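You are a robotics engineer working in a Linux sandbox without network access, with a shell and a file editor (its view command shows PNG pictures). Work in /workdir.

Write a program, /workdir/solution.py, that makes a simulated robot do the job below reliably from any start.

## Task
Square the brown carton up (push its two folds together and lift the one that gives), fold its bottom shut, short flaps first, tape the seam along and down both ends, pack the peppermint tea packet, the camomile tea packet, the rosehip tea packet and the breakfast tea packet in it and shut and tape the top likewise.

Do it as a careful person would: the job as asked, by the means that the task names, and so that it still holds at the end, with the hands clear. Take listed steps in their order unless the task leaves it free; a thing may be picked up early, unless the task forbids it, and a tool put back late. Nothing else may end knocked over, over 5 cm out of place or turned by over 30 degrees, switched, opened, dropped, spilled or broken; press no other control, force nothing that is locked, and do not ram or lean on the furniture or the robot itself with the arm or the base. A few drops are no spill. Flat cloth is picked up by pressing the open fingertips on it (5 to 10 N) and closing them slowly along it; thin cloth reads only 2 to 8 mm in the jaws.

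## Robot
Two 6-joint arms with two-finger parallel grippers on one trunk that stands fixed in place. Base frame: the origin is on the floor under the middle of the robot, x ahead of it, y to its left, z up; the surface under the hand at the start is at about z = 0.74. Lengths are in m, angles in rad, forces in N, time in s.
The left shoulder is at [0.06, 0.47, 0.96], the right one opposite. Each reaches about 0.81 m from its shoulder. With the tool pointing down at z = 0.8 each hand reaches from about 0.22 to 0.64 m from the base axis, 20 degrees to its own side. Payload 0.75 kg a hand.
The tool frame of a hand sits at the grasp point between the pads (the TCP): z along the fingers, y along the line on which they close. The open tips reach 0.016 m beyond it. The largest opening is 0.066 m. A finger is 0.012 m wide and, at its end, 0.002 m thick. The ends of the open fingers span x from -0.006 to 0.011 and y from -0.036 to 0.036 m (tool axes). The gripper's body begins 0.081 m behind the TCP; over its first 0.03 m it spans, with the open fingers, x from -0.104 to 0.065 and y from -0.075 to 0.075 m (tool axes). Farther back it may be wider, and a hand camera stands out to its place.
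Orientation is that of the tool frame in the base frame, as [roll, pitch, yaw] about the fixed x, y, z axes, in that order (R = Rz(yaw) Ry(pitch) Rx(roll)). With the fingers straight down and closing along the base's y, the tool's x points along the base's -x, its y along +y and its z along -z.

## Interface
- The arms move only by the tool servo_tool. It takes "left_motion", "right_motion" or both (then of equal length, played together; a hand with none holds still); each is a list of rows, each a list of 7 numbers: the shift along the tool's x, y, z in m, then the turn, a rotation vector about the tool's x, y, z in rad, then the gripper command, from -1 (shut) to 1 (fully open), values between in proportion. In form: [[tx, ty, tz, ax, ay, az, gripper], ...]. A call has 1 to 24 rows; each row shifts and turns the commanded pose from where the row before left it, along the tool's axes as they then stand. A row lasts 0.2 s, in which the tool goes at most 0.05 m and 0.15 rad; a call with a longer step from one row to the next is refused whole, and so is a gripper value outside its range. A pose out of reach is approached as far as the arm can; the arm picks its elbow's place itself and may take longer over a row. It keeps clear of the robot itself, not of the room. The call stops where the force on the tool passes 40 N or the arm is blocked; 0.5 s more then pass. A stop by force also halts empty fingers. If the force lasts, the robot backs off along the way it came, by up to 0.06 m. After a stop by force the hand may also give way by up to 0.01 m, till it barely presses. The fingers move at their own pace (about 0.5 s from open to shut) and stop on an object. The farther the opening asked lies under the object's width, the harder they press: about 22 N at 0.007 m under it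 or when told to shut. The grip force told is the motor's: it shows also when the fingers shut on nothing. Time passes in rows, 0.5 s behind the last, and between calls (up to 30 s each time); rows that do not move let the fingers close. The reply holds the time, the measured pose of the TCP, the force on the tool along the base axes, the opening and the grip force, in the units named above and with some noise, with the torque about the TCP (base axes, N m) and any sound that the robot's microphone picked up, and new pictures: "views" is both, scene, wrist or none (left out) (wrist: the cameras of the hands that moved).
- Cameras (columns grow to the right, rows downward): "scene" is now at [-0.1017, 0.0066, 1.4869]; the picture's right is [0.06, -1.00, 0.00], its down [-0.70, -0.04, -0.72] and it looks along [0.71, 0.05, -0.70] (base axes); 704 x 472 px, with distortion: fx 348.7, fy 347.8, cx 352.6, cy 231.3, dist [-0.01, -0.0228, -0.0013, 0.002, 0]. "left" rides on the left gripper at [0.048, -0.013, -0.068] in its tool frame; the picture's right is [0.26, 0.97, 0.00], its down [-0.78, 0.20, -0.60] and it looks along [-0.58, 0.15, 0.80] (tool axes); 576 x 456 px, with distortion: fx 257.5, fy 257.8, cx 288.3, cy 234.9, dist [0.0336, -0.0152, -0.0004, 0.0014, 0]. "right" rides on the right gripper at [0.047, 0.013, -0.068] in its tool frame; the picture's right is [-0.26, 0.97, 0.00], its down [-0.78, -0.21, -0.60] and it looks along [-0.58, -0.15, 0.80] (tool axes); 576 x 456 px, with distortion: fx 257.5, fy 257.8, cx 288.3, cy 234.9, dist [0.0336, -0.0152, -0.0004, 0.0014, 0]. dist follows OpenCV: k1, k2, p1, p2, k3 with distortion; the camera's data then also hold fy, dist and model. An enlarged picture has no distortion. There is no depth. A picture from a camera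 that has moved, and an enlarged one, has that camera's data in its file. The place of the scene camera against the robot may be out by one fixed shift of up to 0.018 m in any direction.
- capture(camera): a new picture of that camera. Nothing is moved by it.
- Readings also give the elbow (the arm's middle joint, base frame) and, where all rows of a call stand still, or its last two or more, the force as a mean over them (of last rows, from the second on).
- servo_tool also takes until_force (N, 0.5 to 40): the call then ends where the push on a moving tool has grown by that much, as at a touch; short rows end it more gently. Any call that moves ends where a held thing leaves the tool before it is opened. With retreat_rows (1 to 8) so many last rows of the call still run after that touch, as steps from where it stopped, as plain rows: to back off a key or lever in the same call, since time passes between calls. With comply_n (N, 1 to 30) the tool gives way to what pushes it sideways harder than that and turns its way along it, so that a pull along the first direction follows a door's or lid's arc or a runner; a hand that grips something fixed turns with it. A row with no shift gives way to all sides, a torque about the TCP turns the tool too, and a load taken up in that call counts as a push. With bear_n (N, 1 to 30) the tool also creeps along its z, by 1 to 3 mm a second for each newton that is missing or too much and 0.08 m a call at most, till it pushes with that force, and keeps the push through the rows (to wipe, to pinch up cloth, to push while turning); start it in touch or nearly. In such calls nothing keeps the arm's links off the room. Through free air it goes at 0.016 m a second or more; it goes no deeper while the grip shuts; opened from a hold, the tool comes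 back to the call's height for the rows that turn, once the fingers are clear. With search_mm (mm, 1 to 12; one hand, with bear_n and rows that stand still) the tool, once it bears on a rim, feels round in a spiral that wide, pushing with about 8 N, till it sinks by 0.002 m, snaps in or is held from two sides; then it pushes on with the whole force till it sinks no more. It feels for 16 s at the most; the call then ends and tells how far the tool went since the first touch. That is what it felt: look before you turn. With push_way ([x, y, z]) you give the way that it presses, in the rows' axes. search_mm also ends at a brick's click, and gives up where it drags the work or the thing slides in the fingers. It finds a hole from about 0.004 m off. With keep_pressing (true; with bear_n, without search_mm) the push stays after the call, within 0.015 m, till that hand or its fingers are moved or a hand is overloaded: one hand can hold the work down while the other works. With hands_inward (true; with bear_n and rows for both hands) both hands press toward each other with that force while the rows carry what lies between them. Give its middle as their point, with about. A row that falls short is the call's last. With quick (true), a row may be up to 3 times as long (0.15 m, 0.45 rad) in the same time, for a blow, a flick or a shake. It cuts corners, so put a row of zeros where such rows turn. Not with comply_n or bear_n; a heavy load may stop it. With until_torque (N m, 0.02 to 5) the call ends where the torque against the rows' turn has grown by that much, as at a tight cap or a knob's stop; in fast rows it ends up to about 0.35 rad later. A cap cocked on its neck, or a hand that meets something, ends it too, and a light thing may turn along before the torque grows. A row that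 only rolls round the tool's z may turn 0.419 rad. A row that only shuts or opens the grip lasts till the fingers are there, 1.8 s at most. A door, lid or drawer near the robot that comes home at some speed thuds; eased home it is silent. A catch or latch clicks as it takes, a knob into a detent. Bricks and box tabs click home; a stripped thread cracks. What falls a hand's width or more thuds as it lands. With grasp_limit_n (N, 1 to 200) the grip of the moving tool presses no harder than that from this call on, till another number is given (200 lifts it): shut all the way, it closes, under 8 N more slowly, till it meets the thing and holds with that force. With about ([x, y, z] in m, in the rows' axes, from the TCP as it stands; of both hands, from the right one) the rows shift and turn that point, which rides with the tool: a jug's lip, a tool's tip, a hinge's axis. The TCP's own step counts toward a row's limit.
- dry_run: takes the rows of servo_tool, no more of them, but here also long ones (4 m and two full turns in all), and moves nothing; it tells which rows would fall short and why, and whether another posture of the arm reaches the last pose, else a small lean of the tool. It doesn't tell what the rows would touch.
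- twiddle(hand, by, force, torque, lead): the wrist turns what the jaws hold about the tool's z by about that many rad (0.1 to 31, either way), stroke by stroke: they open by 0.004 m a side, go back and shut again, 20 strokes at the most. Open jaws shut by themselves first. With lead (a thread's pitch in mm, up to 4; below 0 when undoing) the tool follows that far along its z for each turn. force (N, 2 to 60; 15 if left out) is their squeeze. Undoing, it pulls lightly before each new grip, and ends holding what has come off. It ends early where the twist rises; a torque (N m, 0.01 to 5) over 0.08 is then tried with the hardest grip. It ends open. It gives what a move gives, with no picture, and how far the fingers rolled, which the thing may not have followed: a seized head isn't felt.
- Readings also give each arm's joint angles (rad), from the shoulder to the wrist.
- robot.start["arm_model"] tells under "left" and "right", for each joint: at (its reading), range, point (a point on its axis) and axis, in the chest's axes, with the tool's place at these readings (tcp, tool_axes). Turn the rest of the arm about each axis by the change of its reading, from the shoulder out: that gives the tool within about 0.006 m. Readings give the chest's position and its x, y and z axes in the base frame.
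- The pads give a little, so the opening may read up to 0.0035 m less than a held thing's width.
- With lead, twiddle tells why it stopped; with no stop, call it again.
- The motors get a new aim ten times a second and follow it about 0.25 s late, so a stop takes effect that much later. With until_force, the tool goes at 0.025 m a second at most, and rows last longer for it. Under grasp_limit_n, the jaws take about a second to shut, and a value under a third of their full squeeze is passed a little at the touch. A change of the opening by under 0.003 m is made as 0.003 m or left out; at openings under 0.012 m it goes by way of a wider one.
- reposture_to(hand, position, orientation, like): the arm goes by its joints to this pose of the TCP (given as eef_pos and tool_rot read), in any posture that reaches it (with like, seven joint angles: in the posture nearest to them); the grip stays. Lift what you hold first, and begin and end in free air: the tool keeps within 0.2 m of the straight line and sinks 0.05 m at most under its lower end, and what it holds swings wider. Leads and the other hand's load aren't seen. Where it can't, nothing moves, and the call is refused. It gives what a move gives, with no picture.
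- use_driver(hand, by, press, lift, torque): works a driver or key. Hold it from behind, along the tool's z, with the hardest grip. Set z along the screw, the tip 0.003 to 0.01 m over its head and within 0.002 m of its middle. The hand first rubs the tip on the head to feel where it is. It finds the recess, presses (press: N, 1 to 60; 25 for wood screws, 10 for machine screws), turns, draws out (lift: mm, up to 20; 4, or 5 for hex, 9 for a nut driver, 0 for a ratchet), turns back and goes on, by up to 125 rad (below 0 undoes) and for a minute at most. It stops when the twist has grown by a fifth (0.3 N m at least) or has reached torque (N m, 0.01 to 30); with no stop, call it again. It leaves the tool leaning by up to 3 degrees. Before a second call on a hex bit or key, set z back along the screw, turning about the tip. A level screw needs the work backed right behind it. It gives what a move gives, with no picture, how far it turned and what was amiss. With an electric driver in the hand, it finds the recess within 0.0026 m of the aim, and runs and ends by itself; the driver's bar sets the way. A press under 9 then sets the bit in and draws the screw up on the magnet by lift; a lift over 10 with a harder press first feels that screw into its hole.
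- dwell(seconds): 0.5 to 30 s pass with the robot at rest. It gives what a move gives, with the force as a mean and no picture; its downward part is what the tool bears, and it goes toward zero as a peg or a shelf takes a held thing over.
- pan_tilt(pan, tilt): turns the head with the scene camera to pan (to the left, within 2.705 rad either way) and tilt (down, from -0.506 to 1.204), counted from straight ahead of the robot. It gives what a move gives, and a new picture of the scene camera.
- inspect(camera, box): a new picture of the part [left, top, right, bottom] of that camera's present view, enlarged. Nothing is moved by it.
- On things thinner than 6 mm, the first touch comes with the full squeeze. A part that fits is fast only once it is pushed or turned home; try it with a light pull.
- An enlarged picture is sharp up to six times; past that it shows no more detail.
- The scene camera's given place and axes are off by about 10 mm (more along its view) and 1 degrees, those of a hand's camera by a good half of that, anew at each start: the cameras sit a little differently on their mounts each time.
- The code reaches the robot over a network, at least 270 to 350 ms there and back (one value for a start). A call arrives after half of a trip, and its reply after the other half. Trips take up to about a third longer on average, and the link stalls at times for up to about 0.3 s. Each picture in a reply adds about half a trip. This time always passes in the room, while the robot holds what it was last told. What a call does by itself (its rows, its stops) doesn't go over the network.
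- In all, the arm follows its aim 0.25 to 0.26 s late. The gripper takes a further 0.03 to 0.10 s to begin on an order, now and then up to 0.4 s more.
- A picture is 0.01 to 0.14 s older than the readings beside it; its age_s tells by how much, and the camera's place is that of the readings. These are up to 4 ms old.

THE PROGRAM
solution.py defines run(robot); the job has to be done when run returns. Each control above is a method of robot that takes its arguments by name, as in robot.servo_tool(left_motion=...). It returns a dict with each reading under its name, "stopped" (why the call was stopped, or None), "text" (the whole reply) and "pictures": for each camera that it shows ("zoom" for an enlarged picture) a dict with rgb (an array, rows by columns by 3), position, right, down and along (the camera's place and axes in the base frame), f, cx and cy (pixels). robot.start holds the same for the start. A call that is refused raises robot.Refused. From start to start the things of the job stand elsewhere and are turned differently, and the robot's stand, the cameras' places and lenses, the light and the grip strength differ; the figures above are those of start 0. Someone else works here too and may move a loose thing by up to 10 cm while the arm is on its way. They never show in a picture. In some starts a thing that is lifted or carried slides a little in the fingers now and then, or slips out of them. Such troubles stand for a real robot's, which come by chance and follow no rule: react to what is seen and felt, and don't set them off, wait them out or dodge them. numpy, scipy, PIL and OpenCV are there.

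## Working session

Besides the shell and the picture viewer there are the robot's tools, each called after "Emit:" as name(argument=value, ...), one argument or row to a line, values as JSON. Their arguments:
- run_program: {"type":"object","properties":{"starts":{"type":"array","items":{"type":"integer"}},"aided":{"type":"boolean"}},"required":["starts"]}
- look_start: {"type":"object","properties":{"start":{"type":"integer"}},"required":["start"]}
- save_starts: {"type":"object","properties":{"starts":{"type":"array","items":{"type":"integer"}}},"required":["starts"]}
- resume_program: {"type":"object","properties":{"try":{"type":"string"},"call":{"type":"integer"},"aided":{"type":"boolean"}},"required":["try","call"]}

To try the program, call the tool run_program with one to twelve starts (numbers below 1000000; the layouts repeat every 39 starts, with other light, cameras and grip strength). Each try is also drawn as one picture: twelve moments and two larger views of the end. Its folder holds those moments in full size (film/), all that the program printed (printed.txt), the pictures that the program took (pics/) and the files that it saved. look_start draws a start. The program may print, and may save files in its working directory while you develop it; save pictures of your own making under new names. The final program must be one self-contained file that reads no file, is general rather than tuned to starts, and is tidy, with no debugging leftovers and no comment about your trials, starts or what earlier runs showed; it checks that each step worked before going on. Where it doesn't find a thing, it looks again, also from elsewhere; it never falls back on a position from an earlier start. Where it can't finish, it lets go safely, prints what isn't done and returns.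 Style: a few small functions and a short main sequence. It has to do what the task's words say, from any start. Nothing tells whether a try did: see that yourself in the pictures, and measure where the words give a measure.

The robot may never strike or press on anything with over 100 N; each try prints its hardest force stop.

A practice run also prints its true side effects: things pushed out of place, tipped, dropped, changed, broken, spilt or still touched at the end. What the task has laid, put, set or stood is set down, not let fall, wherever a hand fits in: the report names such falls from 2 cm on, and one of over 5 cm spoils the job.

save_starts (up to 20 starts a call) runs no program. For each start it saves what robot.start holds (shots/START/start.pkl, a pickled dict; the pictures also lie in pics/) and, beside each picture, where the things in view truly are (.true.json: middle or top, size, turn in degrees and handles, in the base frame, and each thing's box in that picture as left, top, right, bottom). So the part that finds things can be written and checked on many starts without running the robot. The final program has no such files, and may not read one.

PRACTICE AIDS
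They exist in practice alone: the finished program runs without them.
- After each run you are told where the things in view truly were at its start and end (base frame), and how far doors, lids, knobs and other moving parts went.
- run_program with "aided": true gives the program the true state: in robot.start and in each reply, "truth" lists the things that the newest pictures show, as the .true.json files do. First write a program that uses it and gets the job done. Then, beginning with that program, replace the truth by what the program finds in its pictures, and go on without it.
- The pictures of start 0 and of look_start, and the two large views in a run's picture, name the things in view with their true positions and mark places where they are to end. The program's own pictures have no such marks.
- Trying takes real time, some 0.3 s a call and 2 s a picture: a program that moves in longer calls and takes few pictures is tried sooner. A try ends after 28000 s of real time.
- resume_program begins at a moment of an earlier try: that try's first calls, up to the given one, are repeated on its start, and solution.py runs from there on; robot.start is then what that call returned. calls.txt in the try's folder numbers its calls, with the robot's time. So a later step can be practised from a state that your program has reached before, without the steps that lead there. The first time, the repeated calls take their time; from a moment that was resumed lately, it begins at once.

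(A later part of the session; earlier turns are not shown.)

Emit:
run_program(
  starts=[108,30,15,101,102,112,113,114,115,116,117,118],
  aided=true,
)

```text
start 108: the program ran to its end; ended at 1031 s after 416 calls; force stops 0; side effects: none; picture: runs/074_start108/film.png
truly, at the start (base frame, m): brown carton middle [0.368, -0.075, 0.742], turned -94.0 degrees; peppermint tea packet middle [0.492, 0.256, 0.759], turned -27.0 degrees; brown carton inside top [0.326, -0.073, 0.818], turned -94.0 degrees; camomile tea packet middle [0.34, 0.291, 0.759], turned -148.0 degrees; rosehip tea packet middle [0.381, 0.11, 0.759], turned 86.0 degrees; breakfast tea packet middle [0.607, 0.231, 0.759], turned 142.0 degrees; brown carton left wall middle [0.37, -0.04, 0.748], turned to 2.0 degrees (shut 90.0, open 0.0); brown carton left bottom flap middle [0.288, -0.035, 0.748], turned to 0.0 degrees (shut 90.0, open 0.0); brown carton front bottom flap middle [0.282, -0.07, 0.742], turned to 0.0 degrees (shut 90.0, open 0.0); brown carton left top flap middle [0.452, -0.046, 0.748], turned to 0.0 degrees (shut 90.0, open 0.0); brown carton front top flap middle [0.454, -0.081, 0.742], turned to 0.0 degrees (shut 90.0, open 0.0); brown carton back wall middle [0.358, -0.225, 0.751], turned to 178.0 degrees (shut 90.0, open 0.0); brown carton back bottom flap middle [0.272, -0.219, 0.751], turned to 0.0 degrees (shut 90.0, open 0.0); brown carton back top flap middle [0.444, -0.23, 0.751], turned to 0.0 degrees (shut 90.0, open 0.0); leaflet middle [0.694, -0.085, 0.873], turned -84.0 degrees; red tape gun middle [0.409, -0.465, 0.769], turned 9.0 degrees
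truly, at the end (base frame, m): brown carton middle [0.419, -0.051, 0.79], turned -33.0 degrees; peppermint tea packet middle [0.438, -0.18, 0.766], turned -125.0 degrees; camomile tea packet middle [0.3, -0.084, 0.766], turned 60.0 degrees; rosehip tea packet middle [0.346, -0.111, 0.766], turned 59.0 degrees; breakfast tea packet middle [0.391, -0.148, 0.765], turned -125.0 degrees; red tape gun middle [0.411, -0.449, 0.769], turned 27.0 degrees
truly, parts that move: brown carton left wall turns from 90 (shut) to 0 (open) degrees: 2 at the start, 2 to 135 on the way, 87.5 at the end; brown carton left bottom flap turns from 90 (shut) to 0 (open) degrees: 0 at the start, 0 to 103 on the way, 89.7 at the end; brown carton front bottom flap turns from 90 (shut) to 0 (open) degrees: 0 at the start, -1.5 to 90.6 on the way, 90 at the end; brown carton left top flap turns from 90 (shut) to 0 (open) degrees: 0 at the start, 0 to 93.8 on the way, 89.7 at the end; brown carton front top flap turns from 90 (shut) to 0 (open) degrees: 0 at the start, -0.7 to 90.4 on the way, 89.7 at the end; brown carton back wall turns from 90 (shut) to 0 (open) degrees: 178 at the start, 45 to 178 on the way, 92.5 at the end; brown carton back bottom flap turns from 90 (shut) to 0 (open) degrees: 0 at the start, -1.5 to 90.3 on the way, 90 at the end; brown carton back top flap turns from 90 (shut) to 0 (open) degrees: 0 at the start, 0 to 90.3 on the way, 90 at the end
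The carton is packed and taped.

start 30: the program ran to its end; ended at 1048 s after 437 calls; force stops 0; side effects: none; picture: runs/074_start30/film.png
truly, at the start (base frame, m): brown carton middle [0.368, -0.075, 0.742], turned -94.0 degrees; peppermint tea packet middle [0.492, 0.256, 0.759], turned -26.0 degrees; brown carton inside top [0.326, -0.073, 0.818], turned -94.0 degrees; camomile tea packet middle [0.34, 0.291, 0.759], turned -147.0 degrees; rosehip tea packet middle [0.381, 0.11, 0.759], turned 86.0 degrees; breakfast tea packet middle [0.607, 0.231, 0.759], turned 142.0 degrees; brown carton left wall middle [0.37, -0.04, 0.748], turned to 2.0 degrees (shut 90.0, open 0.0); brown carton left bottom flap middle [0.288, -0.035, 0.748], turned to 0.0 degrees (shut 90.0, open 0.0); brown carton front bottom flap middle [0.282, -0.07, 0.742], turned to 0.0 degrees (shut 90.0, open 0.0); brown carton left top flap middle [0.452, -0.045, 0.748], turned to 0.0 degrees (shut 90.0, open 0.0); brown carton front top flap middle [0.454, -0.081, 0.742], turned to 0.0 degrees (shut 90.0, open 0.0); brown carton back wall middle [0.358, -0.225, 0.751], turned to 178.0 degrees (shut 90.0, open 0.0); brown carton back bottom flap middle [0.272, -0.219, 0.751], turned to 0.0 degrees (shut 90.0, open 0.0); brown carton back top flap middle [0.445, -0.23, 0.751], turned to 0.0 degrees (shut 90.0, open 0.0); leaflet middle [0.694, -0.085, 0.873], turned -84.0 degrees
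truly, at the end (base frame, m): brown carton middle [0.416, -0.051, 0.79], turned -32.0 degrees; peppermint tea packet middle [0.436, -0.182, 0.766], turned -125.0 degrees; camomile tea packet middle [0.297, -0.088, 0.766], turned 62.0 degrees; rosehip tea packet middle [0.344, -0.114, 0.766], turned 62.0 degrees; breakfast tea packet middle [0.387, -0.15, 0.765], turned -123.0 degrees; red tape gun middle [0.421, -0.45, 0.769], turned 27.0 degrees
truly, parts that move: brown carton left wall turns from 90 (shut) to 0 (open) degrees: 2 at the start, 2 to 135 on the way, 87.5 at the end; brown carton left bottom flap turns from 90 (shut) to 0 (open) degrees: 0 at the start, 0 to 102.6 on the way, 89.7 at the end; brown carton front bottom flap turns from 90 (shut) to 0 (open) degrees: 0 at the start, -1.5 to 90.6 on the way, 90 at the end; brown carton left top flap turns from 90 (shut) to 0 (open) degrees: 0 at the start, 0 to 91.3 on the way, 89.9 at the end; brown carton front top flap turns from 90 (shut) to 0 (open) degrees: 0 at the start, -1 to 90.3 on the way, 90.2 at the end; brown carton back wall turns from 90 (shut) to 0 (open) degrees: 178 at the start, 45 to 178 on the way, 92.5 at the end; brown carton back bottom flap turns from 90 (shut) to 0 (open) degrees: 0 at the start, -1.5 to 90.3 on the way, 90 at the end; brown carton back top flap turns from 90 (shut) to 0 (open) degrees: 0 at the start, 0 to 90.3 on the way, 90.1 at the end
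lay ready: the camomile tea has been moved
The carton is packed and taped.

start 15: the program ran to its end; ended at 1090 s after 449 calls; force stops 0; side effects: none; picture: runs/074_start15/film.png
truly, at the start (base frame, m): brown carton middle [0.345, -0.204, 0.742], turned -91.0 degrees; peppermint tea packet middle [0.286, 0.254, 0.759], turned -119.0 degrees; brown carton inside top [0.303, -0.203, 0.818], turned -91.0 degrees; camomile tea packet middle [0.251, 0.095, 0.759], turned -64.0 degrees; rosehip tea packet middle [0.376, 0.044, 0.759], turned 96.0 degrees; breakfast tea packet middle [0.397, 0.17, 0.759], turned 123.0 degrees; brown carton left wall middle [0.346, -0.169, 0.748], turned to 2.0 degrees (shut 90.0, open 0.0); brown carton left top flap middle [0.429, -0.17, 0.748], turned to 0.0 degrees (shut 90.0, open 0.0); brown carton front top flap middle [0.432, -0.206, 0.742], turned to 0.0 degrees (shut 90.0, open 0.0); brown carton left bottom flap middle [0.264, -0.167, 0.748], turned to 0.0 degrees (shut 90.0, open 0.0); brown carton front bottom flap middle [0.259, -0.202, 0.742], turned to 0.0 degrees (shut 90.0, open 0.0); brown carton back wall middle [0.342, -0.354, 0.751], turned to 178.0 degrees (shut 90.0, open 0.0); brown carton back top flap middle [0.428, -0.355, 0.751], turned to 0.0 degrees (shut 90.0, open 0.0); brown carton back bottom flap middle [0.256, -0.352, 0.751], turned to 0.0 degrees (shut 90.0, open 0.0); leaflet middle [0.643, -0.142, 0.873], turned -82.0 degrees; red tape gun middle [0.393, -0.548, 0.769], turned 1.0 degrees
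truly, at the end (base frame, m): brown carton middle [0.417, -0.05, 0.79], turned -33.0 degrees; peppermint tea packet middle [0.436, -0.181, 0.766], turned -124.0 degrees; camomile tea packet middle [0.298, -0.085, 0.766], turned 62.0 degrees; rosehip tea packet middle [0.343, -0.115, 0.766], turned -119.0 degrees; breakfast tea packet middle [0.387, -0.145, 0.765], turned -121.0 degrees; red tape gun middle [0.395, -0.543, 0.769], turned 1.0 degrees
truly, parts that move: brown carton left wall turns from 90 (shut) to 0 (open) degrees: 2 at the start, 2 to 135 on the way, 87.5 at the end; brown carton left top flap turns from 90 (shut) to 0 (open) degrees: 0 at the start, 0 to 92.9 on the way, 89.7 at the end; brown carton front top flap turns from 90 (shut) to 0 (open) degrees: 0 at the start, -1.2 to 90.4 on the way, 89.8 at the end; brown carton left bottom flap turns from 90 (shut) to 0 (open) degrees: 0 at the start, 0 to 102.1 on the way, 89.7 at the end; brown carton front bottom flap turns from 90 (shut) to 0 (open) degrees: 0 at the start, -1.5 to 90.6 on the way, 90 at the end; brown carton back wall turns from 90 (shut) to 0 (open) degrees: 178 at the start, 45 to 178 on the way, 92.5 at the end; brown carton back top flap turns from 90 (shut) to 0 (open) degrees: 0 at the start, 0 to 90.3 on the way, 90 at the end; brown carton back bottom flap turns from 90 (shut) to 0 (open) degrees: 0 at the start, -1.5 to 90.3 on the way, 90 at the end
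The carton is packed and taped.

start 101: the program ran to its end; ended at 1097 s after 446 calls; force stops 0; side effects: none; picture: runs/074_start101/film.png
truly, at the start (base frame, m): brown carton middle [0.38, -0.156, 0.742], turned -88.0 degrees; peppermint tea packet middle [0.597, -0.042, 0.759], turned -92.0 degrees; brown carton inside top [0.338, -0.158, 0.818], turned -88.0 degrees; camomile tea packet middle [0.344, 0.179, 0.759], turned -56.0 degrees; rosehip tea packet middle [0.45, 0.041, 0.759], turned 117.0 degrees; breakfast tea packet middle [0.572, 0.087, 0.759], turned 170.0 degrees; brown carton left bottom flap middle [0.297, -0.124, 0.748], turned to 0.0 degrees (shut 90.0, open 0.0); brown carton left wall middle [0.379, -0.121, 0.748], turned to 2.0 degrees (shut 90.0, open 0.0); brown carton front bottom flap middle [0.294, -0.159, 0.742], turned to 0.0 degrees (shut 90.0, open 0.0); brown carton left top flap middle [0.462, -0.119, 0.748], turned to 0.0 degrees (shut 90.0, open 0.0); brown carton back bottom flap middle [0.298, -0.309, 0.751], turned to 0.0 degrees (shut 90.0, open 0.0); brown carton front top flap middle [0.466, -0.154, 0.742], turned to 0.0 degrees (shut 90.0, open 0.0); brown carton back wall middle [0.385, -0.306, 0.751], turned to 178.0 degrees (shut 90.0, open 0.0); brown carton back top flap middle [0.471, -0.304, 0.751], turned to 0.0 degrees (shut 90.0, open 0.0)
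truly, at the end (base frame, m): brown carton middle [0.422, -0.056, 0.79], turned -33.0 degrees; peppermint tea packet middle [0.443, -0.181, 0.766], turned -126.0 degrees; camomile tea packet middle [0.303, -0.088, 0.766], turned 60.0 degrees; rosehip tea packet middle [0.349, -0.114, 0.766], turned -122.0 degrees; breakfast tea packet middle [0.391, -0.145, 0.765], turned -122.0 degrees; red tape gun middle [0.56, -0.508, 0.769], turned 22.0 degrees
truly, parts that move: brown carton left bottom flap turns from 90 (shut) to 0 (open) degrees: 0 at the start, 0 to 103 on the way, 89.7 at the end; brown carton left wall turns from 90 (shut) to 0 (open) degrees: 2 at the start, 2 to 135 on the way, 87.5 at the end; brown carton front bottom flap turns from 90 (shut) to 0 (open) degrees: 0 at the start, -1.5 to 90.6 on the way, 90 at the end; brown carton left top flap turns from 90 (shut) to 0 (open) degrees: 0 at the start, 0 to 93.2 on the way, 89.9 at the end; brown carton back bottom flap turns from 90 (shut) to 0 (open) degrees: 0 at the start, -1.5 to 90.3 on the way, 90 at the end; brown carton front top flap turns from 90 (shut) to 0 (open) degrees: 0 at the start, -1.3 to 90.4 on the way, 90.2 at the end; brown carton back wall turns from 90 (shut) to 0 (open) degrees: 178 at the start, 45 to 178 on the way, 92.5 at the end; brown carton back top flap turns from 90 (shut) to 0 (open) degrees: 0 at the start, -0.3 to 90.3 on the way, 90.1 at the end
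The carton is packed and taped.

start 102: the program ran to its end; ended at 1073 s after 425 calls; force stops 0; side effects: none; picture: runs/074_start102/film.png
truly, at the start (base frame, m): brown carton middle [0.375, -0.105, 0.742], turned -81.0 degrees; peppermint tea packet middle [0.321, 0.065, 0.759], turned 10.0 degrees; brown carton inside top [0.334, -0.111, 0.818], turned -81.0 degrees; camomile tea packet middle [0.247, 0.194, 0.759], turned -108.0 degrees; rosehip tea packet middle [0.345, 0.249, 0.759], turned 168.0 degrees; breakfast tea packet middle [0.481, 0.099, 0.759], turned 175.0 degrees; brown carton left wall middle [0.37, -0.07, 0.748], turned to 2.0 degrees (shut 90.0, open 0.0); brown carton left bottom flap middle [0.289, -0.082, 0.748], turned to 0.0 degrees (shut 90.0, open 0.0); brown carton front bottom flap middle [0.29, -0.118, 0.742], turned to 0.0 degrees (shut 90.0, open 0.0); brown carton left top flap middle [0.452, -0.057, 0.748], turned to 0.0 degrees (shut 90.0, open 0.0); brown carton front top flap middle [0.461, -0.092, 0.742], turned to 0.0 degrees (shut 90.0, open 0.0); brown carton back wall middle [0.398, -0.253, 0.751], turned to 178.0 degrees (shut 90.0, open 0.0); brown carton back bottom flap middle [0.313, -0.266, 0.751], turned to 0.0 degrees (shut 90.0, open 0.0); brown carton back top flap middle [0.483, -0.24, 0.751], turned to 0.0 degrees (shut 90.0, open 0.0); leaflet middle [0.68, -0.131, 0.873], turned -79.0 degrees
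truly, at the end (base frame, m): brown carton middle [0.414, -0.047, 0.79], turned -32.0 degrees; peppermint tea packet middle [0.435, -0.176, 0.766], turned -125.0 degrees; camomile tea packet middle [0.296, -0.081, 0.766], turned 60.0 degrees; rosehip tea packet middle [0.339, -0.111, 0.766], turned 58.0 degrees; breakfast tea packet middle [0.38, -0.147, 0.765], turned -125.0 degrees; red tape gun middle [0.484, -0.564, 0.769], turned 26.0 degrees
truly, parts that move: brown carton left wall turns from 90 (shut) to 0 (open) degrees: 2 at the start, 2 to 135 on the way, 87.5 at the end; brown carton left bottom flap turns from 90 (shut) to 0 (open) degrees: 0 at the start, 0 to 103.9 on the way, 89.7 at the end; brown carton front bottom flap turns from 90 (shut) to 0 (open) degrees: 0 at the start, -1.5 to 90.7 on the way, 90 at the end; brown carton left top flap turns from 90 (shut) to 0 (open) degrees: 0 at the start, 0 to 92.1 on the way, 89.9 at the end; brown carton front top flap turns from 90 (shut) to 0 (open) degrees: 0 at the start, -0.9 to 90.4 on the way, 90.2 at the end; brown carton back wall turns from 90 (shut) to 0 (open) degrees: 178 at the start, 45 to 178 on the way, 92.5 at the end; brown carton back bottom flap turns from 90 (shut) to 0 (open) degrees: 0 at the start, -1.5 to 90.3 on the way, 90 at the end; brown carton back top flap turns from 90 (shut) to 0 (open) degrees: 0 at the start, 0 to 90.3 on the way, 90.1 at the end
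pack: the peppermint tea has been moved
The carton is packed and taped.

start 112: the program ran to its end; ended at 1075 s after 436 calls; force stops 0; side effects: none; picture: runs/074_start112/film.png
truly, at the start (base frame, m): peppermint tea packet middle [0.255, 0.175, 0.759], turned -82.0 degrees; brown carton inside top [0.276, -0.041, 0.818], turned -83.0 degrees; camomile tea packet middle [0.419, 0.206, 0.759], turned 53.0 degrees; rosehip tea packet middle [0.333, 0.199, 0.759], turned 87.0 degrees; breakfast tea packet middle [0.537, 0.318, 0.759], turned -158.0 degrees; brown carton left wall middle [0.314, -0.001, 0.748], turned to 2.0 degrees (shut 90.0, open 0.0); brown carton left top flap middle [0.395, 0.009, 0.748], turned to 0.0 degrees (shut 90.0, open 0.0); brown carton front top flap middle [0.404, -0.025, 0.742], turned to 0.0 degrees (shut 90.0, open 0.0); brown carton left bottom flap middle [0.232, -0.011, 0.748], turned to 0.0 degrees (shut 90.0, open 0.0); brown carton front bottom flap middle [0.232, -0.046, 0.742], turned to 0.0 degrees (shut 90.0, open 0.0); brown carton back wall middle [0.337, -0.184, 0.751], turned to 178.0 degrees (shut 90.0, open 0.0); brown carton back top flap middle [0.422, -0.174, 0.751], turned to 0.0 degrees (shut 90.0, open 0.0); brown carton back bottom flap middle [0.251, -0.195, 0.751], turned to 0.0 degrees (shut 90.0, open 0.0); leaflet middle [0.688, 0.01, 0.873], turned -88.0 degrees
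truly, at the end (base frame, m): brown carton middle [0.42, -0.052, 0.79], turned -33.0 degrees; peppermint tea packet middle [0.44, -0.18, 0.766], turned -125.0 degrees; camomile tea packet middle [0.299, -0.089, 0.766], turned -119.0 degrees; rosehip tea packet middle [0.348, -0.112, 0.766], turned 60.0 degrees; breakfast tea packet middle [0.392, -0.144, 0.765], turned -123.0 degrees; red tape gun middle [0.555, -0.44, 0.769], turned 11.0 degrees
truly, parts that move: brown carton left wall turns from 90 (shut) to 0 (open) degrees: 2 at the start, 2 to 135 on the way, 87.5 at the end; brown carton left top flap turns from 90 (shut) to 0 (open) degrees: 0 at the start, 0 to 91.8 on the way, 89.7 at the end; brown carton front top flap turns from 90 (shut) to 0 (open) degrees: 0 at the start, -0.8 to 90.3 on the way, 90 at the end; brown carton left bottom flap turns from 90 (shut) to 0 (open) degrees: 0 at the start, 0 to 104 on the way, 89.7 at the end; brown carton front bottom flap turns from 90 (shut) to 0 (open) degrees: 0 at the start, -1.5 to 90.7 on the way, 90 at the end; brown carton back wall turns from 90 (shut) to 0 (open) degrees: 178 at the start, 45 to 178 on the way, 92.5 at the end; brown carton back top flap turns from 90 (shut) to 0 (open) degrees: 0 at the start, 0 to 90.3 on the way, 90 at the end; brown carton back bottom flap turns from 90 (shut) to 0 (open) degrees: 0 at the start, -1.5 to 90.3 on the way, 90 at the end
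The carton is packed and taped.

start 113: the program ran to its end; ended at 1245 s after 514 calls; force stops 0; side effects: none; picture: runs/074_start113/film.png
truly, at the start (base frame, m): brown carton middle [0.478, -0.157, 0.742], turned -99.0 degrees; peppermint tea packet middle [0.306, 0.031, 0.759], turned 175.0 degrees; brown carton inside top [0.437, -0.15, 0.818], turned -99.0 degrees; camomile tea packet middle [0.265, 0.146, 0.759], turned -37.0 degrees; rosehip tea packet middle [0.463, 0.031, 0.759], turned -168.0 degrees; breakfast tea packet middle [0.394, 0.136, 0.759], turned -54.0 degrees; brown carton left bottom flap middle [0.402, -0.109, 0.748], turned to 0.0 degrees (shut 90.0, open 0.0); brown carton front bottom flap middle [0.393, -0.143, 0.742], turned to 0.0 degrees (shut 90.0, open 0.0); brown carton back bottom flap middle [0.369, -0.291, 0.751], turned to 0.0 degrees (shut 90.0, open 0.0); brown carton left wall middle [0.484, -0.122, 0.748], turned to 2.0 degrees (shut 90.0, open 0.0); brown carton back wall middle [0.454, -0.305, 0.751], turned to 178.0 degrees (shut 90.0, open 0.0); brown carton left top flap middle [0.565, -0.135, 0.748], turned to 0.0 degrees (shut 90.0, open 0.0); brown carton front top flap middle [0.563, -0.171, 0.742], turned to 0.0 degrees (shut 90.0, open 0.0); brown carton back top flap middle [0.539, -0.319, 0.751], turned to 0.0 degrees (shut 90.0, open 0.0)
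truly, at the end (base frame, m): brown carton middle [0.411, -0.059, 0.791], turned -35.0 degrees; peppermint tea packet middle [0.422, -0.195, 0.767], turned -129.0 degrees; camomile tea packet middle [0.29, -0.092, 0.767], turned 59.0 degrees; rosehip tea packet middle [0.334, -0.122, 0.766], turned 56.0 degrees; breakfast tea packet middle [0.373, -0.159, 0.765], turned 56.0 degrees; red tape gun middle [0.495, -0.606, 0.769], turned 34.0 degrees
truly, parts that move: brown carton left bottom flap turns from 90 (shut) to 0 (open) degrees: 0 at the start, 0 to 102.5 on the way, 89.7 at the end; brown carton front bottom flap turns from 90 (shut) to 0 (open) degrees: 0 at the start, -1.5 to 90.6 on the way, 89.5 at the end; brown carton back bottom flap turns from 90 (shut) to 0 (open) degrees: 0 at the start, -1.5 to 90.3 on the way, 89.5 at the end; brown carton left wall turns from 90 (shut) to 0 (open) degrees: 2 at the start, 2 to 135 on the way, 87.5 at the end; brown carton back wall turns from 90 (shut) to 0 (open) degrees: 178 at the start, 45 to 178 on the way, 92.5 at the end; brown carton left top flap turns from 90 (shut) to 0 (open) degrees: 0 at the start, 0 to 93.4 on the way, 89.7 at the end; brown carton front top flap turns from 90 (shut) to 0 (open) degrees: 0 at the start, -1.3 to 90.4 on the way, 89.7 at the end; brown carton back top flap turns from 90 (shut) to 0 (open) degrees: 0 at the start, -0.3 to 90.3 on the way, 89.9 at the end
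begin strip: a move was stopped: stopped in row 7 (right hand): the held thing left the tool; the commanded pose is now the measured one
seal: the tape does not cover the seam and both ends
The carton is packed and taped.

start 114: the program ran to its end; ended at 1180 s after 471 calls; force stops 0; side effects: none; picture: runs/074_start114/film.png
truly, at the start (base frame, m): brown carton middle [0.426, -0.292, 0.742], turned -95.0 degrees; peppermint tea packet middle [0.427, 0.042, 0.759], turned 174.0 degrees; brown carton inside top [0.384, -0.288, 0.818], turned -95.0 degrees; camomile tea packet middle [0.279, -0.003, 0.759], turned -48.0 degrees; rosehip tea packet middle [0.447, -0.068, 0.759], turned -122.0 degrees; breakfast tea packet middle [0.329, 0.167, 0.759], turned 125.0 degrees; brown carton back wall middle [0.414, -0.441, 0.751], turned to 178.0 degrees (shut 90.0, open 0.0); brown carton back bottom flap middle [0.328, -0.434, 0.751], turned to 0.0 degrees (shut 90.0, open 0.0); brown carton front bottom flap middle [0.34, -0.285, 0.742], turned to 0.0 degrees (shut 90.0, open 0.0); brown carton left wall middle [0.429, -0.257, 0.748], turned to 2.0 degrees (shut 90.0, open 0.0); brown carton back top flap middle [0.5, -0.448, 0.751], turned to 0.0 degrees (shut 90.0, open 0.0); brown carton left bottom flap middle [0.347, -0.25, 0.748], turned to 0.0 degrees (shut 90.0, open 0.0); brown carton front top flap middle [0.512, -0.299, 0.742], turned to 0.0 degrees (shut 90.0, open 0.0); brown carton left top flap middle [0.511, -0.263, 0.748], turned to 0.0 degrees (shut 90.0, open 0.0); red tape gun middle [0.364, -0.656, 0.769], turned 13.0 degrees; leaflet middle [0.717, -0.34, 0.873], turned -102.0 degrees
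truly, at the end (base frame, m): brown carton middle [0.426, -0.048, 0.79], turned -34.0 degrees; peppermint tea packet middle [0.441, -0.179, 0.766], turned -126.0 degrees; camomile tea packet middle [0.305, -0.082, 0.766], turned 60.0 degrees; rosehip tea packet middle [0.347, -0.116, 0.766], turned 58.0 degrees; breakfast tea packet middle [0.393, -0.139, 0.765], turned 58.0 degrees; red tape gun middle [0.366, -0.652, 0.769], turned 14.0 degrees
truly, parts that move: brown carton back wall turns from 90 (shut) to 0 (open) degrees: 178 at the start, 45 to 178 on the way, 92.5 at the end; brown carton back bottom flap turns from 90 (shut) to 0 (open) degrees: 0 at the start, -1.5 to 90.3 on the way, 90 at the end; brown carton front bottom flap turns from 90 (shut) to 0 (open) degrees: 0 at the start, -1.5 to 90.6 on the way, 90 at the end; brown carton left wall turns from 90 (shut) to 0 (open) degrees: 2 at the start, 2 to 135 on the way, 87.5 at the end; brown carton back top flap turns from 90 (shut) to 0 (open) degrees: 0 at the start, 0 to 90.3 on the way, 90.1 at the end; brown carton left bottom flap turns from 90 (shut) to 0 (open) degrees: 0 at the start, 0 to 102.7 on the way, 89.7 at the end; brown carton front top flap turns from 90 (shut) to 0 (open) degrees: 0 at the start, -1.1 to 90.4 on the way, 89.8 at the end; brown carton left top flap turns from 90 (shut) to 0 (open) degrees: 0 at the start, 0 to 93.1 on the way, 89.7 at the end
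The carton is packed and taped.

start 115: the program ran to its end; ended at 1161 s after 493 calls; force stops 7, the hardest at 48 N; side effects: none; picture: runs/074_start115/film.png
truly, at the start (base frame, m): brown carton middle [0.353, -0.254, 0.742], turned -100.0 degrees; peppermint tea packet middle [0.319, -0.052, 0.759], turned -173.0 degrees; brown carton inside top [0.311, -0.246, 0.818], turned -100.0 degrees; camomile tea packet middle [0.326, 0.242, 0.759], turned 126.0 degrees; rosehip tea packet middle [0.509, -0.074, 0.759], turned -60.0 degrees; breakfast tea packet middle [0.489, 0.046, 0.759], turned 42.0 degrees; brown carton left wall middle [0.359, -0.219, 0.748], turned to 2.0 degrees (shut 90.0, open 0.0); brown carton left top flap middle [0.44, -0.234, 0.748], turned to 0.0 degrees (shut 90.0, open 0.0); brown carton left bottom flap middle [0.278, -0.205, 0.748], turned to 0.0 degrees (shut 90.0, open 0.0); brown carton front top flap middle [0.438, -0.269, 0.742], turned to 0.0 degrees (shut 90.0, open 0.0); brown carton front bottom flap middle [0.268, -0.239, 0.742], turned to 0.0 degrees (shut 90.0, open 0.0); brown carton back wall middle [0.326, -0.401, 0.751], turned to 178.0 degrees (shut 90.0, open 0.0); brown carton back top flap middle [0.411, -0.417, 0.751], turned to 0.0 degrees (shut 90.0, open 0.0); brown carton back bottom flap middle [0.241, -0.386, 0.751], turned to 0.0 degrees (shut 90.0, open 0.0); leaflet middle [0.723, -0.097, 0.873], turned -85.0 degrees; red tape gun middle [0.531, -0.56, 0.769], turned 16.0 degrees
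truly, at the end (base frame, m): brown carton middle [0.394, -0.036, 0.79], turned -35.0 degrees; peppermint tea packet middle [0.406, -0.17, 0.766], turned 50.0 degrees; brown carton inside top [0.35, -0.099, 0.748], turned -35.0 degrees; camomile tea packet middle [0.272, -0.069, 0.766], turned 59.0 degrees; rosehip tea packet middle [0.314, -0.104, 0.766], turned 59.0 degrees; breakfast tea packet middle [0.356, -0.138, 0.765], turned 55.0 degrees; red tape gun middle [0.532, -0.558, 0.769], turned 16.0 degrees; brown carton back top flap middle [0.311, -0.167, 0.876], turned to -1.1 degrees (shut 90.0, open 0.0)
truly, parts that move: brown carton left wall turns from 90 (shut) to 0 (open) degrees: 2 at the start, 2 to 135 on the way, 87.4 at the end; brown carton left top flap turns from 90 (shut) to 0 (open) degrees: 0 at the start, 0 to 0 on the way, -0 at the end; brown carton left bottom flap turns from 90 (shut) to 0 (open) degrees: 0 at the start, 0 to 104.5 on the way, 89.7 at the end; brown carton front top flap turns from 90 (shut) to 0 (open) degrees: 0 at the start, -0.4 to 4.9 on the way, 4.5 at the end; brown carton front bottom flap turns from 90 (shut) to 0 (open) degrees: 0 at the start, -1.5 to 90.6 on the way, 89.9 at the end; brown carton back wall turns from 90 (shut) to 0 (open) degrees: 178 at the start, 45 to 178 on the way, 92.6 at the end; brown carton back top flap turns from 90 (shut) to 0 (open) degrees: 0 at the start, -1.8 to 1.6 on the way, -1.1 at the end; brown carton back bottom flap turns from 90 (shut) to 0 (open) degrees: 0 at the start, -1.5 to 90.3 on the way, 89.9 at the end
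seal: the work is out of an arm's reach
seal: a move was stopped: stopped in row 8 (right hand): the force on the tool passed its limit at 47 N (the readings are from after the stop); the commanded pose is now the measured one
bend short flap: a move was stopped: stopped in row 21 (right hand): the force on the tool passed its limit at 46 N (the readings are from after the stop); the commanded pose is now the measured one
bend short flap: a move was stopped: stopped in row 21 (right hand): the force on the tool passed its limit at 45 N (the readings are from after the stop); the commanded pose is now the measured one
bend short flap: a move was stopped: stopped in row 21 (right hand): the force on the tool passed its limit at 46 N (the readings are from after the stop); the commanded pose is now the measured one
bend short flap: a move was stopped: stopped in row 21 (right hand): the force on the tool passed its limit at 46 N (the readings are from after the stop); the commanded pose is now the measured one
bend short flap: a move was stopped: stopped in row 21 (right hand): the force on the tool passed its limit at 48 N (the readings are from after the stop); the commanded pose is now the measured one
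bend short flap: a move was stopped: stopped in row 21 (right hand): the force on the tool passed its limit at 47 N (the readings are from after the stop); the commanded pose is now the measured one
Not done: shut and tape the top; put the tape gun back (a move was stopped: stopped in row 21 (right hand): the force on the tool passed its limit at 47 N (the readings are from after the stop); the commanded pose is now the measured one).

start 116: the program ran to its end; ended at 1079 s after 421 calls; force stops 0; side effects: none; picture: runs/074_start116/film.png
truly, at the start (base frame, m): brown carton middle [0.363, -0.177, 0.742], turned -84.0 degrees; peppermint tea packet middle [0.436, 0.127, 0.759], turned 43.0 degrees; brown carton inside top [0.321, -0.181, 0.818], turned -84.0 degrees; camomile tea packet middle [0.431, 0.274, 0.759], turned 142.0 degrees; rosehip tea packet middle [0.442, 0.01, 0.759], turned 48.0 degrees; breakfast tea packet middle [0.552, 0.078, 0.759], turned 114.0 degrees; brown carton left wall middle [0.36, -0.142, 0.748], turned to 2.0 degrees (shut 90.0, open 0.0); brown carton left bottom flap middle [0.277, -0.15, 0.748], turned to 0.0 degrees (shut 90.0, open 0.0); brown carton front bottom flap middle [0.277, -0.186, 0.742], turned to 0.0 degrees (shut 90.0, open 0.0); brown carton left top flap middle [0.442, -0.134, 0.748], turned to 0.0 degrees (shut 90.0, open 0.0); brown carton front top flap middle [0.449, -0.169, 0.742], turned to 0.0 degrees (shut 90.0, open 0.0); brown carton back wall middle [0.378, -0.327, 0.751], turned to 178.0 degrees (shut 90.0, open 0.0); brown carton back bottom flap middle [0.292, -0.335, 0.751], turned to 0.0 degrees (shut 90.0, open 0.0); brown carton back top flap middle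 [0.464, -0.318, 0.751], turned to 0.0 degrees (shut 90.0, open 0.0)
truly, at the end (base frame, m): brown carton middle [0.417, -0.048, 0.79], turned -33.0 degrees; peppermint tea packet middle [0.436, -0.177, 0.766], turned -126.0 degrees; camomile tea packet middle [0.296, -0.084, 0.766], turned 60.0 degrees; rosehip tea packet middle [0.341, -0.112, 0.766], turned 59.0 degrees; breakfast tea packet middle [0.385, -0.144, 0.765], turned 56.0 degrees; red tape gun middle [0.446, -0.59, 0.769], turned 9.0 degrees
truly, parts that move: brown carton left wall turns from 90 (shut) to 0 (open) degrees: 2 at the start, 2 to 135 on the way, 87.5 at the end; brown carton left bottom flap turns from 90 (shut) to 0 (open) degrees: 0 at the start, 0 to 102.7 on the way, 89.7 at the end; brown carton front bottom flap turns from 90 (shut) to 0 (open) degrees: 0 at the start, -1.5 to 90.6 on the way, 90 at the end; brown carton left top flap turns from 90 (shut) to 0 (open) degrees: 0 at the start, 0 to 94.2 on the way, 89.9 at the end; brown carton front top flap turns from 90 (shut) to 0 (open) degrees: 0 at the start, -0.3 to 90.4 on the way, 90.2 at the end; brown carton back wall turns from 90 (shut) to 0 (open) degrees: 178 at the start, 45 to 178 on the way, 92.5 at the end; brown carton back bottom flap turns from 90 (shut) to 0 (open) degrees: 0 at the start, -1.5 to 90.3 on the way, 90 at the end; brown carton back top flap turns from 90 (shut) to 0 (open) degrees: 0 at the start, 0 to 90.3 on the way, 90.1 at the end
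The carton is packed and taped.

start 117: the program ran to its end; ended at 1033 s after 410 calls; force stops 0; side effects: none; picture: runs/074_start117/film.png
truly, at the start (base frame, m): brown carton middle [0.467, -0.092, 0.742], turned -96.0 degrees; peppermint tea packet middle [0.298, 0.058, 0.759], turned 175.0 degrees; brown carton inside top [0.425, -0.088, 0.818], turned -96.0 degrees; camomile tea packet middle [0.345, 0.256, 0.759], turned -179.0 degrees; rosehip tea packet middle [0.473, 0.135, 0.759], turned 41.0 degrees; breakfast tea packet middle [0.472, 0.24, 0.759], turned -158.0 degrees; brown carton left bottom flap middle [0.388, -0.049, 0.748], turned to 0.0 degrees (shut 90.0, open 0.0); brown carton front bottom flap middle [0.381, -0.083, 0.742], turned to 0.0 degrees (shut 90.0, open 0.0); brown carton back bottom flap middle [0.365, -0.232, 0.751], turned to 0.0 degrees (shut 90.0, open 0.0); brown carton left wall middle [0.47, -0.057, 0.748], turned to 2.0 degrees (shut 90.0, open 0.0); brown carton back wall middle [0.451, -0.241, 0.751], turned to 178.0 degrees (shut 90.0, open 0.0); brown carton left top flap middle [0.552, -0.066, 0.748], turned to 0.0 degrees (shut 90.0, open 0.0); brown carton front top flap middle [0.552, -0.101, 0.742], turned to 0.0 degrees (shut 90.0, open 0.0); brown carton back top flap middle [0.537, -0.25, 0.751], turned to 0.0 degrees (shut 90.0, open 0.0)
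truly, at the end (base frame, m): brown carton middle [0.411, -0.052, 0.79], turned -34.0 degrees; peppermint tea packet middle [0.431, -0.18, 0.766], turned 56.0 degrees; camomile tea packet middle [0.29, -0.087, 0.766], turned 59.0 degrees; rosehip tea packet middle [0.34, -0.109, 0.766], turned 59.0 degrees; breakfast tea packet middle [0.384, -0.141, 0.765], turned -124.0 degrees; red tape gun middle [0.502, -0.509, 0.769], turned 4.0 degrees
truly, parts that move: brown carton left bottom flap turns from 90 (shut) to 0 (open) degrees: 0 at the start, 0 to 102.9 on the way, 89.7 at the end; brown carton front bottom flap turns from 90 (shut) to 0 (open) degrees: 0 at the start, -1.5 to 90.6 on the way, 90 at the end; brown carton back bottom flap turns from 90 (shut) to 0 (open) degrees: 0 at the start, -1.5 to 90.3 on the way, 90 at the end; brown carton left wall turns from 90 (shut) to 0 (open) degrees: 2 at the start, 2 to 135 on the way, 87.6 at the end; brown carton back wall turns from 90 (shut) to 0 (open) degrees: 178 at the start, 45 to 178 on the way, 92.4 at the end; brown carton left top flap turns from 90 (shut) to 0 (open) degrees: 0 at the start, 0 to 92 on the way, 89.9 at the end; brown carton front top flap turns from 90 (shut) to 0 (open) degrees: 0 at the start, -0.6 to 90.4 on the way, 90.2 at the end; brown carton back top flap turns from 90 (shut) to 0 (open) degrees: 0 at the start, 0 to 90.3 on the way, 90.1 at the end
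The carton is packed and taped.

start 118: the program ran to its end; ended at 1077 s after 449 calls; force stops 0; side effects: none; picture: runs/074_start118/film.png
truly, at the start (base frame, m): brown carton middle [0.355, -0.191, 0.742], turned -96.0 degrees; peppermint tea packet middle [0.276, 0.046, 0.759], turned -38.0 degrees; brown carton inside top [0.314, -0.186, 0.818], turned -96.0 degrees; camomile tea packet middle [0.235, 0.172, 0.759], turned 11.0 degrees; rosehip tea packet middle [0.467, -0.025, 0.759], turned -78.0 degrees; breakfast tea packet middle [0.501, 0.144, 0.759], turned 26.0 degrees; brown carton left wall middle [0.359, -0.156, 0.748], turned to 2.0 degrees (shut 90.0, open 0.0); brown carton left top flap middle [0.441, -0.165, 0.748], turned to 0.0 degrees (shut 90.0, open 0.0); brown carton front top flap middle [0.441, -0.2, 0.742], turned to 0.0 degrees (shut 90.0, open 0.0); brown carton left bottom flap middle [0.277, -0.147, 0.748], turned to 0.0 degrees (shut 90.0, open 0.0); brown carton front bottom flap middle [0.27, -0.182, 0.742], turned to 0.0 degrees (shut 90.0, open 0.0); brown carton back wall middle [0.339, -0.34, 0.751], turned to 178.0 degrees (shut 90.0, open 0.0); brown carton back top flap middle [0.425, -0.349, 0.751], turned to 0.0 degrees (shut 90.0, open 0.0); brown carton back bottom flap middle [0.253, -0.331, 0.751], turned to 0.0 degrees (shut 90.0, open 0.0); leaflet middle [0.7, -0.168, 0.873], turned -89.0 degrees
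truly, at the end (base frame, m): brown carton middle [0.415, -0.051, 0.79], turned -34.0 degrees; peppermint tea packet middle [0.434, -0.18, 0.766], turned 54.0 degrees; camomile tea packet middle [0.294, -0.085, 0.766], turned -121.0 degrees; rosehip tea packet middle [0.341, -0.113, 0.765], turned 59.0 degrees; breakfast tea packet middle [0.382, -0.146, 0.765], turned -122.0 degrees; red tape gun middle [0.386, -0.57, 0.769], turned 2.0 degrees
truly, parts that move: brown carton left wall turns from 90 (shut) to 0 (open) degrees: 2 at the start, 2 to 135 on the way, 87.5 at the end; brown carton left top flap turns from 90 (shut) to 0 (open) degrees: 0 at the start, 0 to 90.2 on the way, 89.9 at the end; brown carton front top flap turns from 90 (shut) to 0 (open) degrees: 0 at the start, -0.8 to 90.3 on the way, 90.2 at the end; brown carton left bottom flap turns from 90 (shut) to 0 (open) degrees: 0 at the start, 0 to 101.9 on the way, 89.7 at the end; brown carton front bottom flap turns from 90 (shut) to 0 (open) degrees: 0 at the start, -1.5 to 90.6 on the way, 90 at the end; brown carton back wall turns from 90 (shut) to 0 (open) degrees: 178 at the start, 45 to 178 on the way, 92.5 at the end; brown carton back top flap turns from 90 (shut) to 0 (open) degrees: 0 at the start, 0 to 90.3 on the way, 90.1 at the end; brown carton back bottom flap turns from 90 (shut) to 0 (open) degrees: 0 at the start, -1.5 to 90.3 on the way, 90 at the end
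pack: the camomile tea has been moved
The carton is packed and taped.
```

```bash
cd /workdir; cp solution.py /tmp/v074.py; f=runs/074_start115/log.txt; grep -n "===\|PRINT" $f | cut -c1-110; n=$(grep -n -m1 "PRINT seal" $f | cut -d: -f1); sed -n "$((n-14)),$((n+42))p" $f | cut -c1-190
```

```text
1:=== 1 calibrate () call 0 t=0.0
2:=== 2 survey () call 21 t=76.3
4:=== 3 lay_ready () call 23 t=77.6
40:=== 4 square_up () call 104 t=233.7
55:=== 5 stand_up () call 130 t=295.6
61:=== 6 bend_short_flap (0.908, 0) call 142 t=330.0
65:=== 7 bend_short_flap (0.908, 180) call 148 t=348.1
69:=== 8 seal (0.908,) call 156 t=373.3
75:PRINT seal: the work is out of an arm's reach
81:PRINT seal: a move was stopped: stopped in row 8 (right hand): the force on the tool passed its limit at 47
198:=== 9 make_room () call 251 t=614.4
203:=== 10 turn_over () call 255 t=614.4
222:=== 11 pack ('peppermint tea',) call 271 t=667.6
256:=== 12 pack ('camomile tea',) call 298 t=717.9
289:=== 13 pack ('rosehip tea',) call 324 t=767.7
322:=== 14 pack ('breakfast tea',) call 350 t=822.7
354:=== 15 bend_short_flap (0.836, 0) call 375 t=876.9
375:PRINT bend short flap: a move was stopped: stopped in row 21 (right hand): the force on the tool passed it
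401:PRINT bend short flap: a move was stopped: stopped in row 21 (right hand): the force on the tool passed it
427:PRINT bend short flap: a move was stopped: stopped in row 21 (right hand): the force on the tool passed it
453:PRINT bend short flap: a move was stopped: stopped in row 21 (right hand): the force on the tool passed it
479:PRINT bend short flap: a move was stopped: stopped in row 21 (right hand): the force on the tool passed it
505:PRINT bend short flap: a move was stopped: stopped in row 21 (right hand): the force on the tool passed it
515:PRINT Not done: shut and tape the top; put the tape gun back (a move was stopped: stopped in row 21 (right
=== 6 bend_short_flap (0.908, 0) call 142 t=330.0
[143] see carton  379,-120,-34 (0, 0, 0, 0)  box 427,-60,864,146.0,t90 bw100
[146] L1160 r:413,-101,926 e=-1,3,1 w=0 F=1,2,5 | box 422,-58,864,144.0,t90 bt2 bw93 lb77 lw87 rw87
[147] L1161 r:446,-125,1053 e=-0,1,-5 w=0 F=-1,-0,-4 | box 422,-58,864,144.0,t90 bw94 lb38 lw86 rw86
=== 7 bend_short_flap (0.908, 180) call 148 t=348.1
[149] see carton  381,-121,-37 (40, 0, 40, 0)  box 422,-58,864,144.0,t90 bw94 lb38 lw86
[153] L1160 l:363,-111,927 e=-3,-2,2 w=0 F=-3,6,4 | box 422,-57,864,144.0,t90 bw93 lb38 lw87 rb77 rw87
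[154] L1161 l:335,-86,1052 e=0,-0,-5 w=0 F=-0,0,-5 | box 423,-56,864,143.0,t90 bw93 lb38 lw87 rb38 rw87
=== 8 seal (0.908,) call 156 t=373.3
[157] see carton  381,-118,-38 (40, 0, 40, 0)  box 423,-56,864,143.0,t90 bw93 lb38 lw87
[158] see carton  377,-89,17 (0, 0, 0, 0)  box 423,-56,864,143.0,t90 bw93 lb38 lw87
[159] TAPE seam False 8 73 31 98 74 38 139 13 67 103 51 22
[160] see carton  377,-88,17 (0, 0, 0, 0)  box 423,-56,864,143.0,t90 bw93 lb38 lw87
TROUBLE at [1573, 1443, 1203, 1179, 322, 26]
PRINT seal: the work is out of an arm's reach
[161] L1414 l:291,541,1066 e=-2,-1,0 w=0 F=0,-1,-3 r:296,-543,1064 e=-1,-0,-1 w=0 F=5,-0,3 | box 423,-56,864,143.0,t90 bw93 lb38 lw87
[165] see carton  376,-88,17 (0, 0, 0, 0)  box 423,-56,864,143.0,t90 bw93 lb38 lw87
   [167] >> ['stops so far: 1, the hardest at 47 N', 'stopped in row 8 (right hand): the force on the tool passed its limit at 47 N (the readings are from after the stop); the commanded pose
[167] L1106/1089/1078 r:491,-148,907 e=0,0,0 w=60 F=2,0,3 | box 440,-51,864,142.0,t90 bt-2 bw93 ft4 lb104 lw87 rb38 rw87
TROUBLE at [1573, 1441, 1106, 1089, 1078, 1511, 339, 283, 1492, 249]
PRINT seal: a move was stopped: stopped in row 8 (right hand): the force on the tool passed its limit at 47 N (the readings are from after the stop); the commanded pose is now the measured o
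   [168] >> ['stops so far: 1, the hardest at 47 N']
[168] L1414 l:294,543,1061 e=0,0,0 w=0 F=0,0,1 r:493,-147,909 e=1,1,2 w=60 F=-3,0,1 | box 440,-51,864,142.0,t90 bt-2 bw93 ft4 lb99 lw87 rb38 rw87
   [169] >> ['stops so far: 1, the hardest at 47 N']
[169] L1423 r:493,-147,910 e=2,1,3 w=60 F=-3,-0,-0 | box 440,-51,864,142.0,t90 bt-2 bw93 ft4 lb98 lw87 rb38 rw87
   [170] >> ['stops so far: 1, the hardest at 47 N']
[170] L1424 r:508,-235,999 e=1,-3,4 w=60 F=-1,1,-3 | box 440,-51,864,142.0,t90 bt-2 bw93 ft4 lb61 lw87 rb38
   [171] >> ['stops so far: 1, the hardest at 47 N']
   [172] >> ['stops so far: 1, the hardest at 47 N']
   [173] >> ['stops so far: 1, the hardest at 47 N']
[174] see carton  394,-113,-38 (0, 0, 0, 0)  box 440,-51,864,142.0,t90 bw93 lb61
   [175] >> ['stops so far: 1, the hardest at 47 N']
   [176] >> ['stops so far: 1, the hardest at 47 N']
   [177] >> ['stops so far: 1, the hardest at 47 N']
   [178] >> ['stops so far: 1, the hardest at 47 N']
   [180] >> ['stops so far: 1, the hardest at 47 N']
[180] L1106/1093 l:442,-51,836 e=-1,-2,4 w=0 F=-3,11,2 r:343,-178,831 e=-1,-1,-1 w=60 F=-6,-7,1 | box 439,-53,864,143.0,t90 bt-2 bw94 ft4 lb61 lw86 rw86
   [181] >> ['stops so far: 1, the hardest at 47 N']
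[181] L1106/1094 l:423,-54,841 e=-1,0,-5 w=0 F=10,-1,-4 r:331,-186,845 e=-0,1,-1 w=60 F=-0,-1,-5 | box 423,-55,863,146.0,t85 bw94 ft3 lb61 lw86 rb38 rw86
   [182] >> ['stops so far: 1, the hardest at 47 N']
[182] L1106/1095 l:449,-15,971 e=-2,-0,-3 w=0 F=-2,1,-3 r:303,-226,974 e=-2,-1,-0 w=60 F=-1,0,-3 | box 421,-58,864,146.0,t90 bw94 ft5 lb61 lw86 rb38 rw86
   [183] >> ['stops so far: 1, the hardest at 47 N']
   [184] >> ['stops so far: 1, the hardest at 47 N']
   [185] >> ['stops so far: 1, the hardest at 47 N']
[186] see carton  374,-120,-36 (40, 0, 40, 0)  box 421,-58,864,146.0,t90 bw94 lb61 lw86
[187] see carton  375,-120,-37 (40, 0, 40, 0)  box 421,-58,864,146.0,t90 bw94 lb61 lw86
[188] TAPE seam True 12 39 36 44 33 257 210 55 14 63 34 14
[188] TAPE near False 3 3 5
[189] see carton  375,-120,-36 (40, 0, 40, 0)  box 421,-58,864,146.0,t90 bw94 lb61 lw86
   [190] >> ['stops so far: 1, the hardest at 47 N']
   [191] >> ['stops so far: 1, the hardest at 47 N']
   [193] >> ['stops so far: 1, the hardest at 47 N']
[193] L1203/1181 r:364,-157,896 e=1,-2,0 w=66 F=1,1,4 l:319,-82,909 e=-2,-1,1 w=0 F=0,-2,7 | box 420,-58,864,146.0,t90 bt-2 bw93 lb102 lw87 rb94 rw87
   [194] >> ['stops so far: 1, the hardest at 47 N']
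[194] L1203/1183 r:356,-151,893 e=6,-4,0 w=66 F=5,2,4 | box 420,-58,864,145.0,t90 bt-2 bw93 ft5 lb103 lw87 rb96 rw87
   [195] >> ['stops so far: 1, the hardest at 47 N']
[195] L1203/1184 l:236,-18,1041 e=1,-0,-2 w=0 F=1,-7,0 | box 419,-57,864,145.0,t90 bt-2 bw93 ft5 lb101 lw87 rb96 rw87
```

```bash
cd /workdir && f=runs/074_start115/log.txt; n=$(grep -n -m1 "=== 15" $f | cut -d: -f1); sed -n "$n,$((n+22))p" $f | cut -c1-200
```

```text
=== 15 bend_short_flap (0.836, 0) call 375 t=876.9
[376] see carton  377,-9,-2 (0, 0, 0, 0)  box 370,73,790,0.0,t90 
   [377] >> ['stops so far: 1, the hardest at 47 N']
   [378] >> ['stops so far: 1, the hardest at 47 N']
   [379] >> ['stops so far: 1, the hardest at 47 N']
   [380] >> ['stops so far: 1, the hardest at 47 N']
   [382] >> ['stops so far: 1, the hardest at 47 N']
[382] L1156/1106/1093 l:381,73,820 e=1,1,0 w=0 F=-3,9,2 r:374,-89,820 e=-0,1,-0 w=60 F=-3,-8,2 | box 370,71,790,0.0,t90 bb90 bw93 fb90 ft5 lb90 lw87 rb90 rw87
   [383] >> ['stops so far: 1, the hardest at 47 N']
[383] L1156/1106/1094 l:422,-54,837 e=-2,-0,3 w=0 F=-3,10,1 r:329,-184,833 e=-2,2,-1 w=60 F=2,-1,-7 | box 411,-49,806,-33.0,t92 bb90 bw93 fb90 ft5 lb90 lw87 rb90 rw87
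   [384] >> ['stops so far: 1, the hardest at 47 N']
[384] L1156/1106/1095 l:450,-15,958 e=-1,1,-4 w=0 F=-1,0,-3 r:305,-224,962 e=0,1,0 w=60 F=0,-1,-4 | box 415,-51,790,-34.0,t90 bb90 bw93 fb90 ft5 lb90 lw87 rw87
   [385] >> ['stops so far: 1, the hardest at 47 N']
   [386] >> ['stops so far: 1, the hardest at 47 N']
   [387] >> ['stops so far: 1, the hardest at 47 N']
   [388] >> ['stops so far: 1, the hardest at 47 N']
[389] see carton  374,-121,-34 (0, 0, 0, 0)  box 415,-51,790,-34.0,t90 
   [390] >> ['stops so far: 1, the hardest at 47 N']
   [392] >> ['stops so far: 2, the hardest at 47 N', 'stopped in row 21 (right hand): the force on the tool passed its limit at 46 N (the readings are from after the stop); the commanded pose is now t
[392] L1160 r:445,-126,913 e=0,0,0 w=0 F=-4,-1,-0 | box 393,-34,790,-34.0,t90 bb90 bw93 fb90 ft5 lb90 rb90 rw87
TROUBLE at [1573, 1160, 1511, 339, 283, 1492, 249]
PRINT bend short flap: a move was stopped: stopped in row 21 (right hand): the force on the tool passed its limit at 46 N (the readings are from after the stop); the commanded pose is now the measured
   [393] >> ['stops so far: 2, the hardest at 47 N']
```

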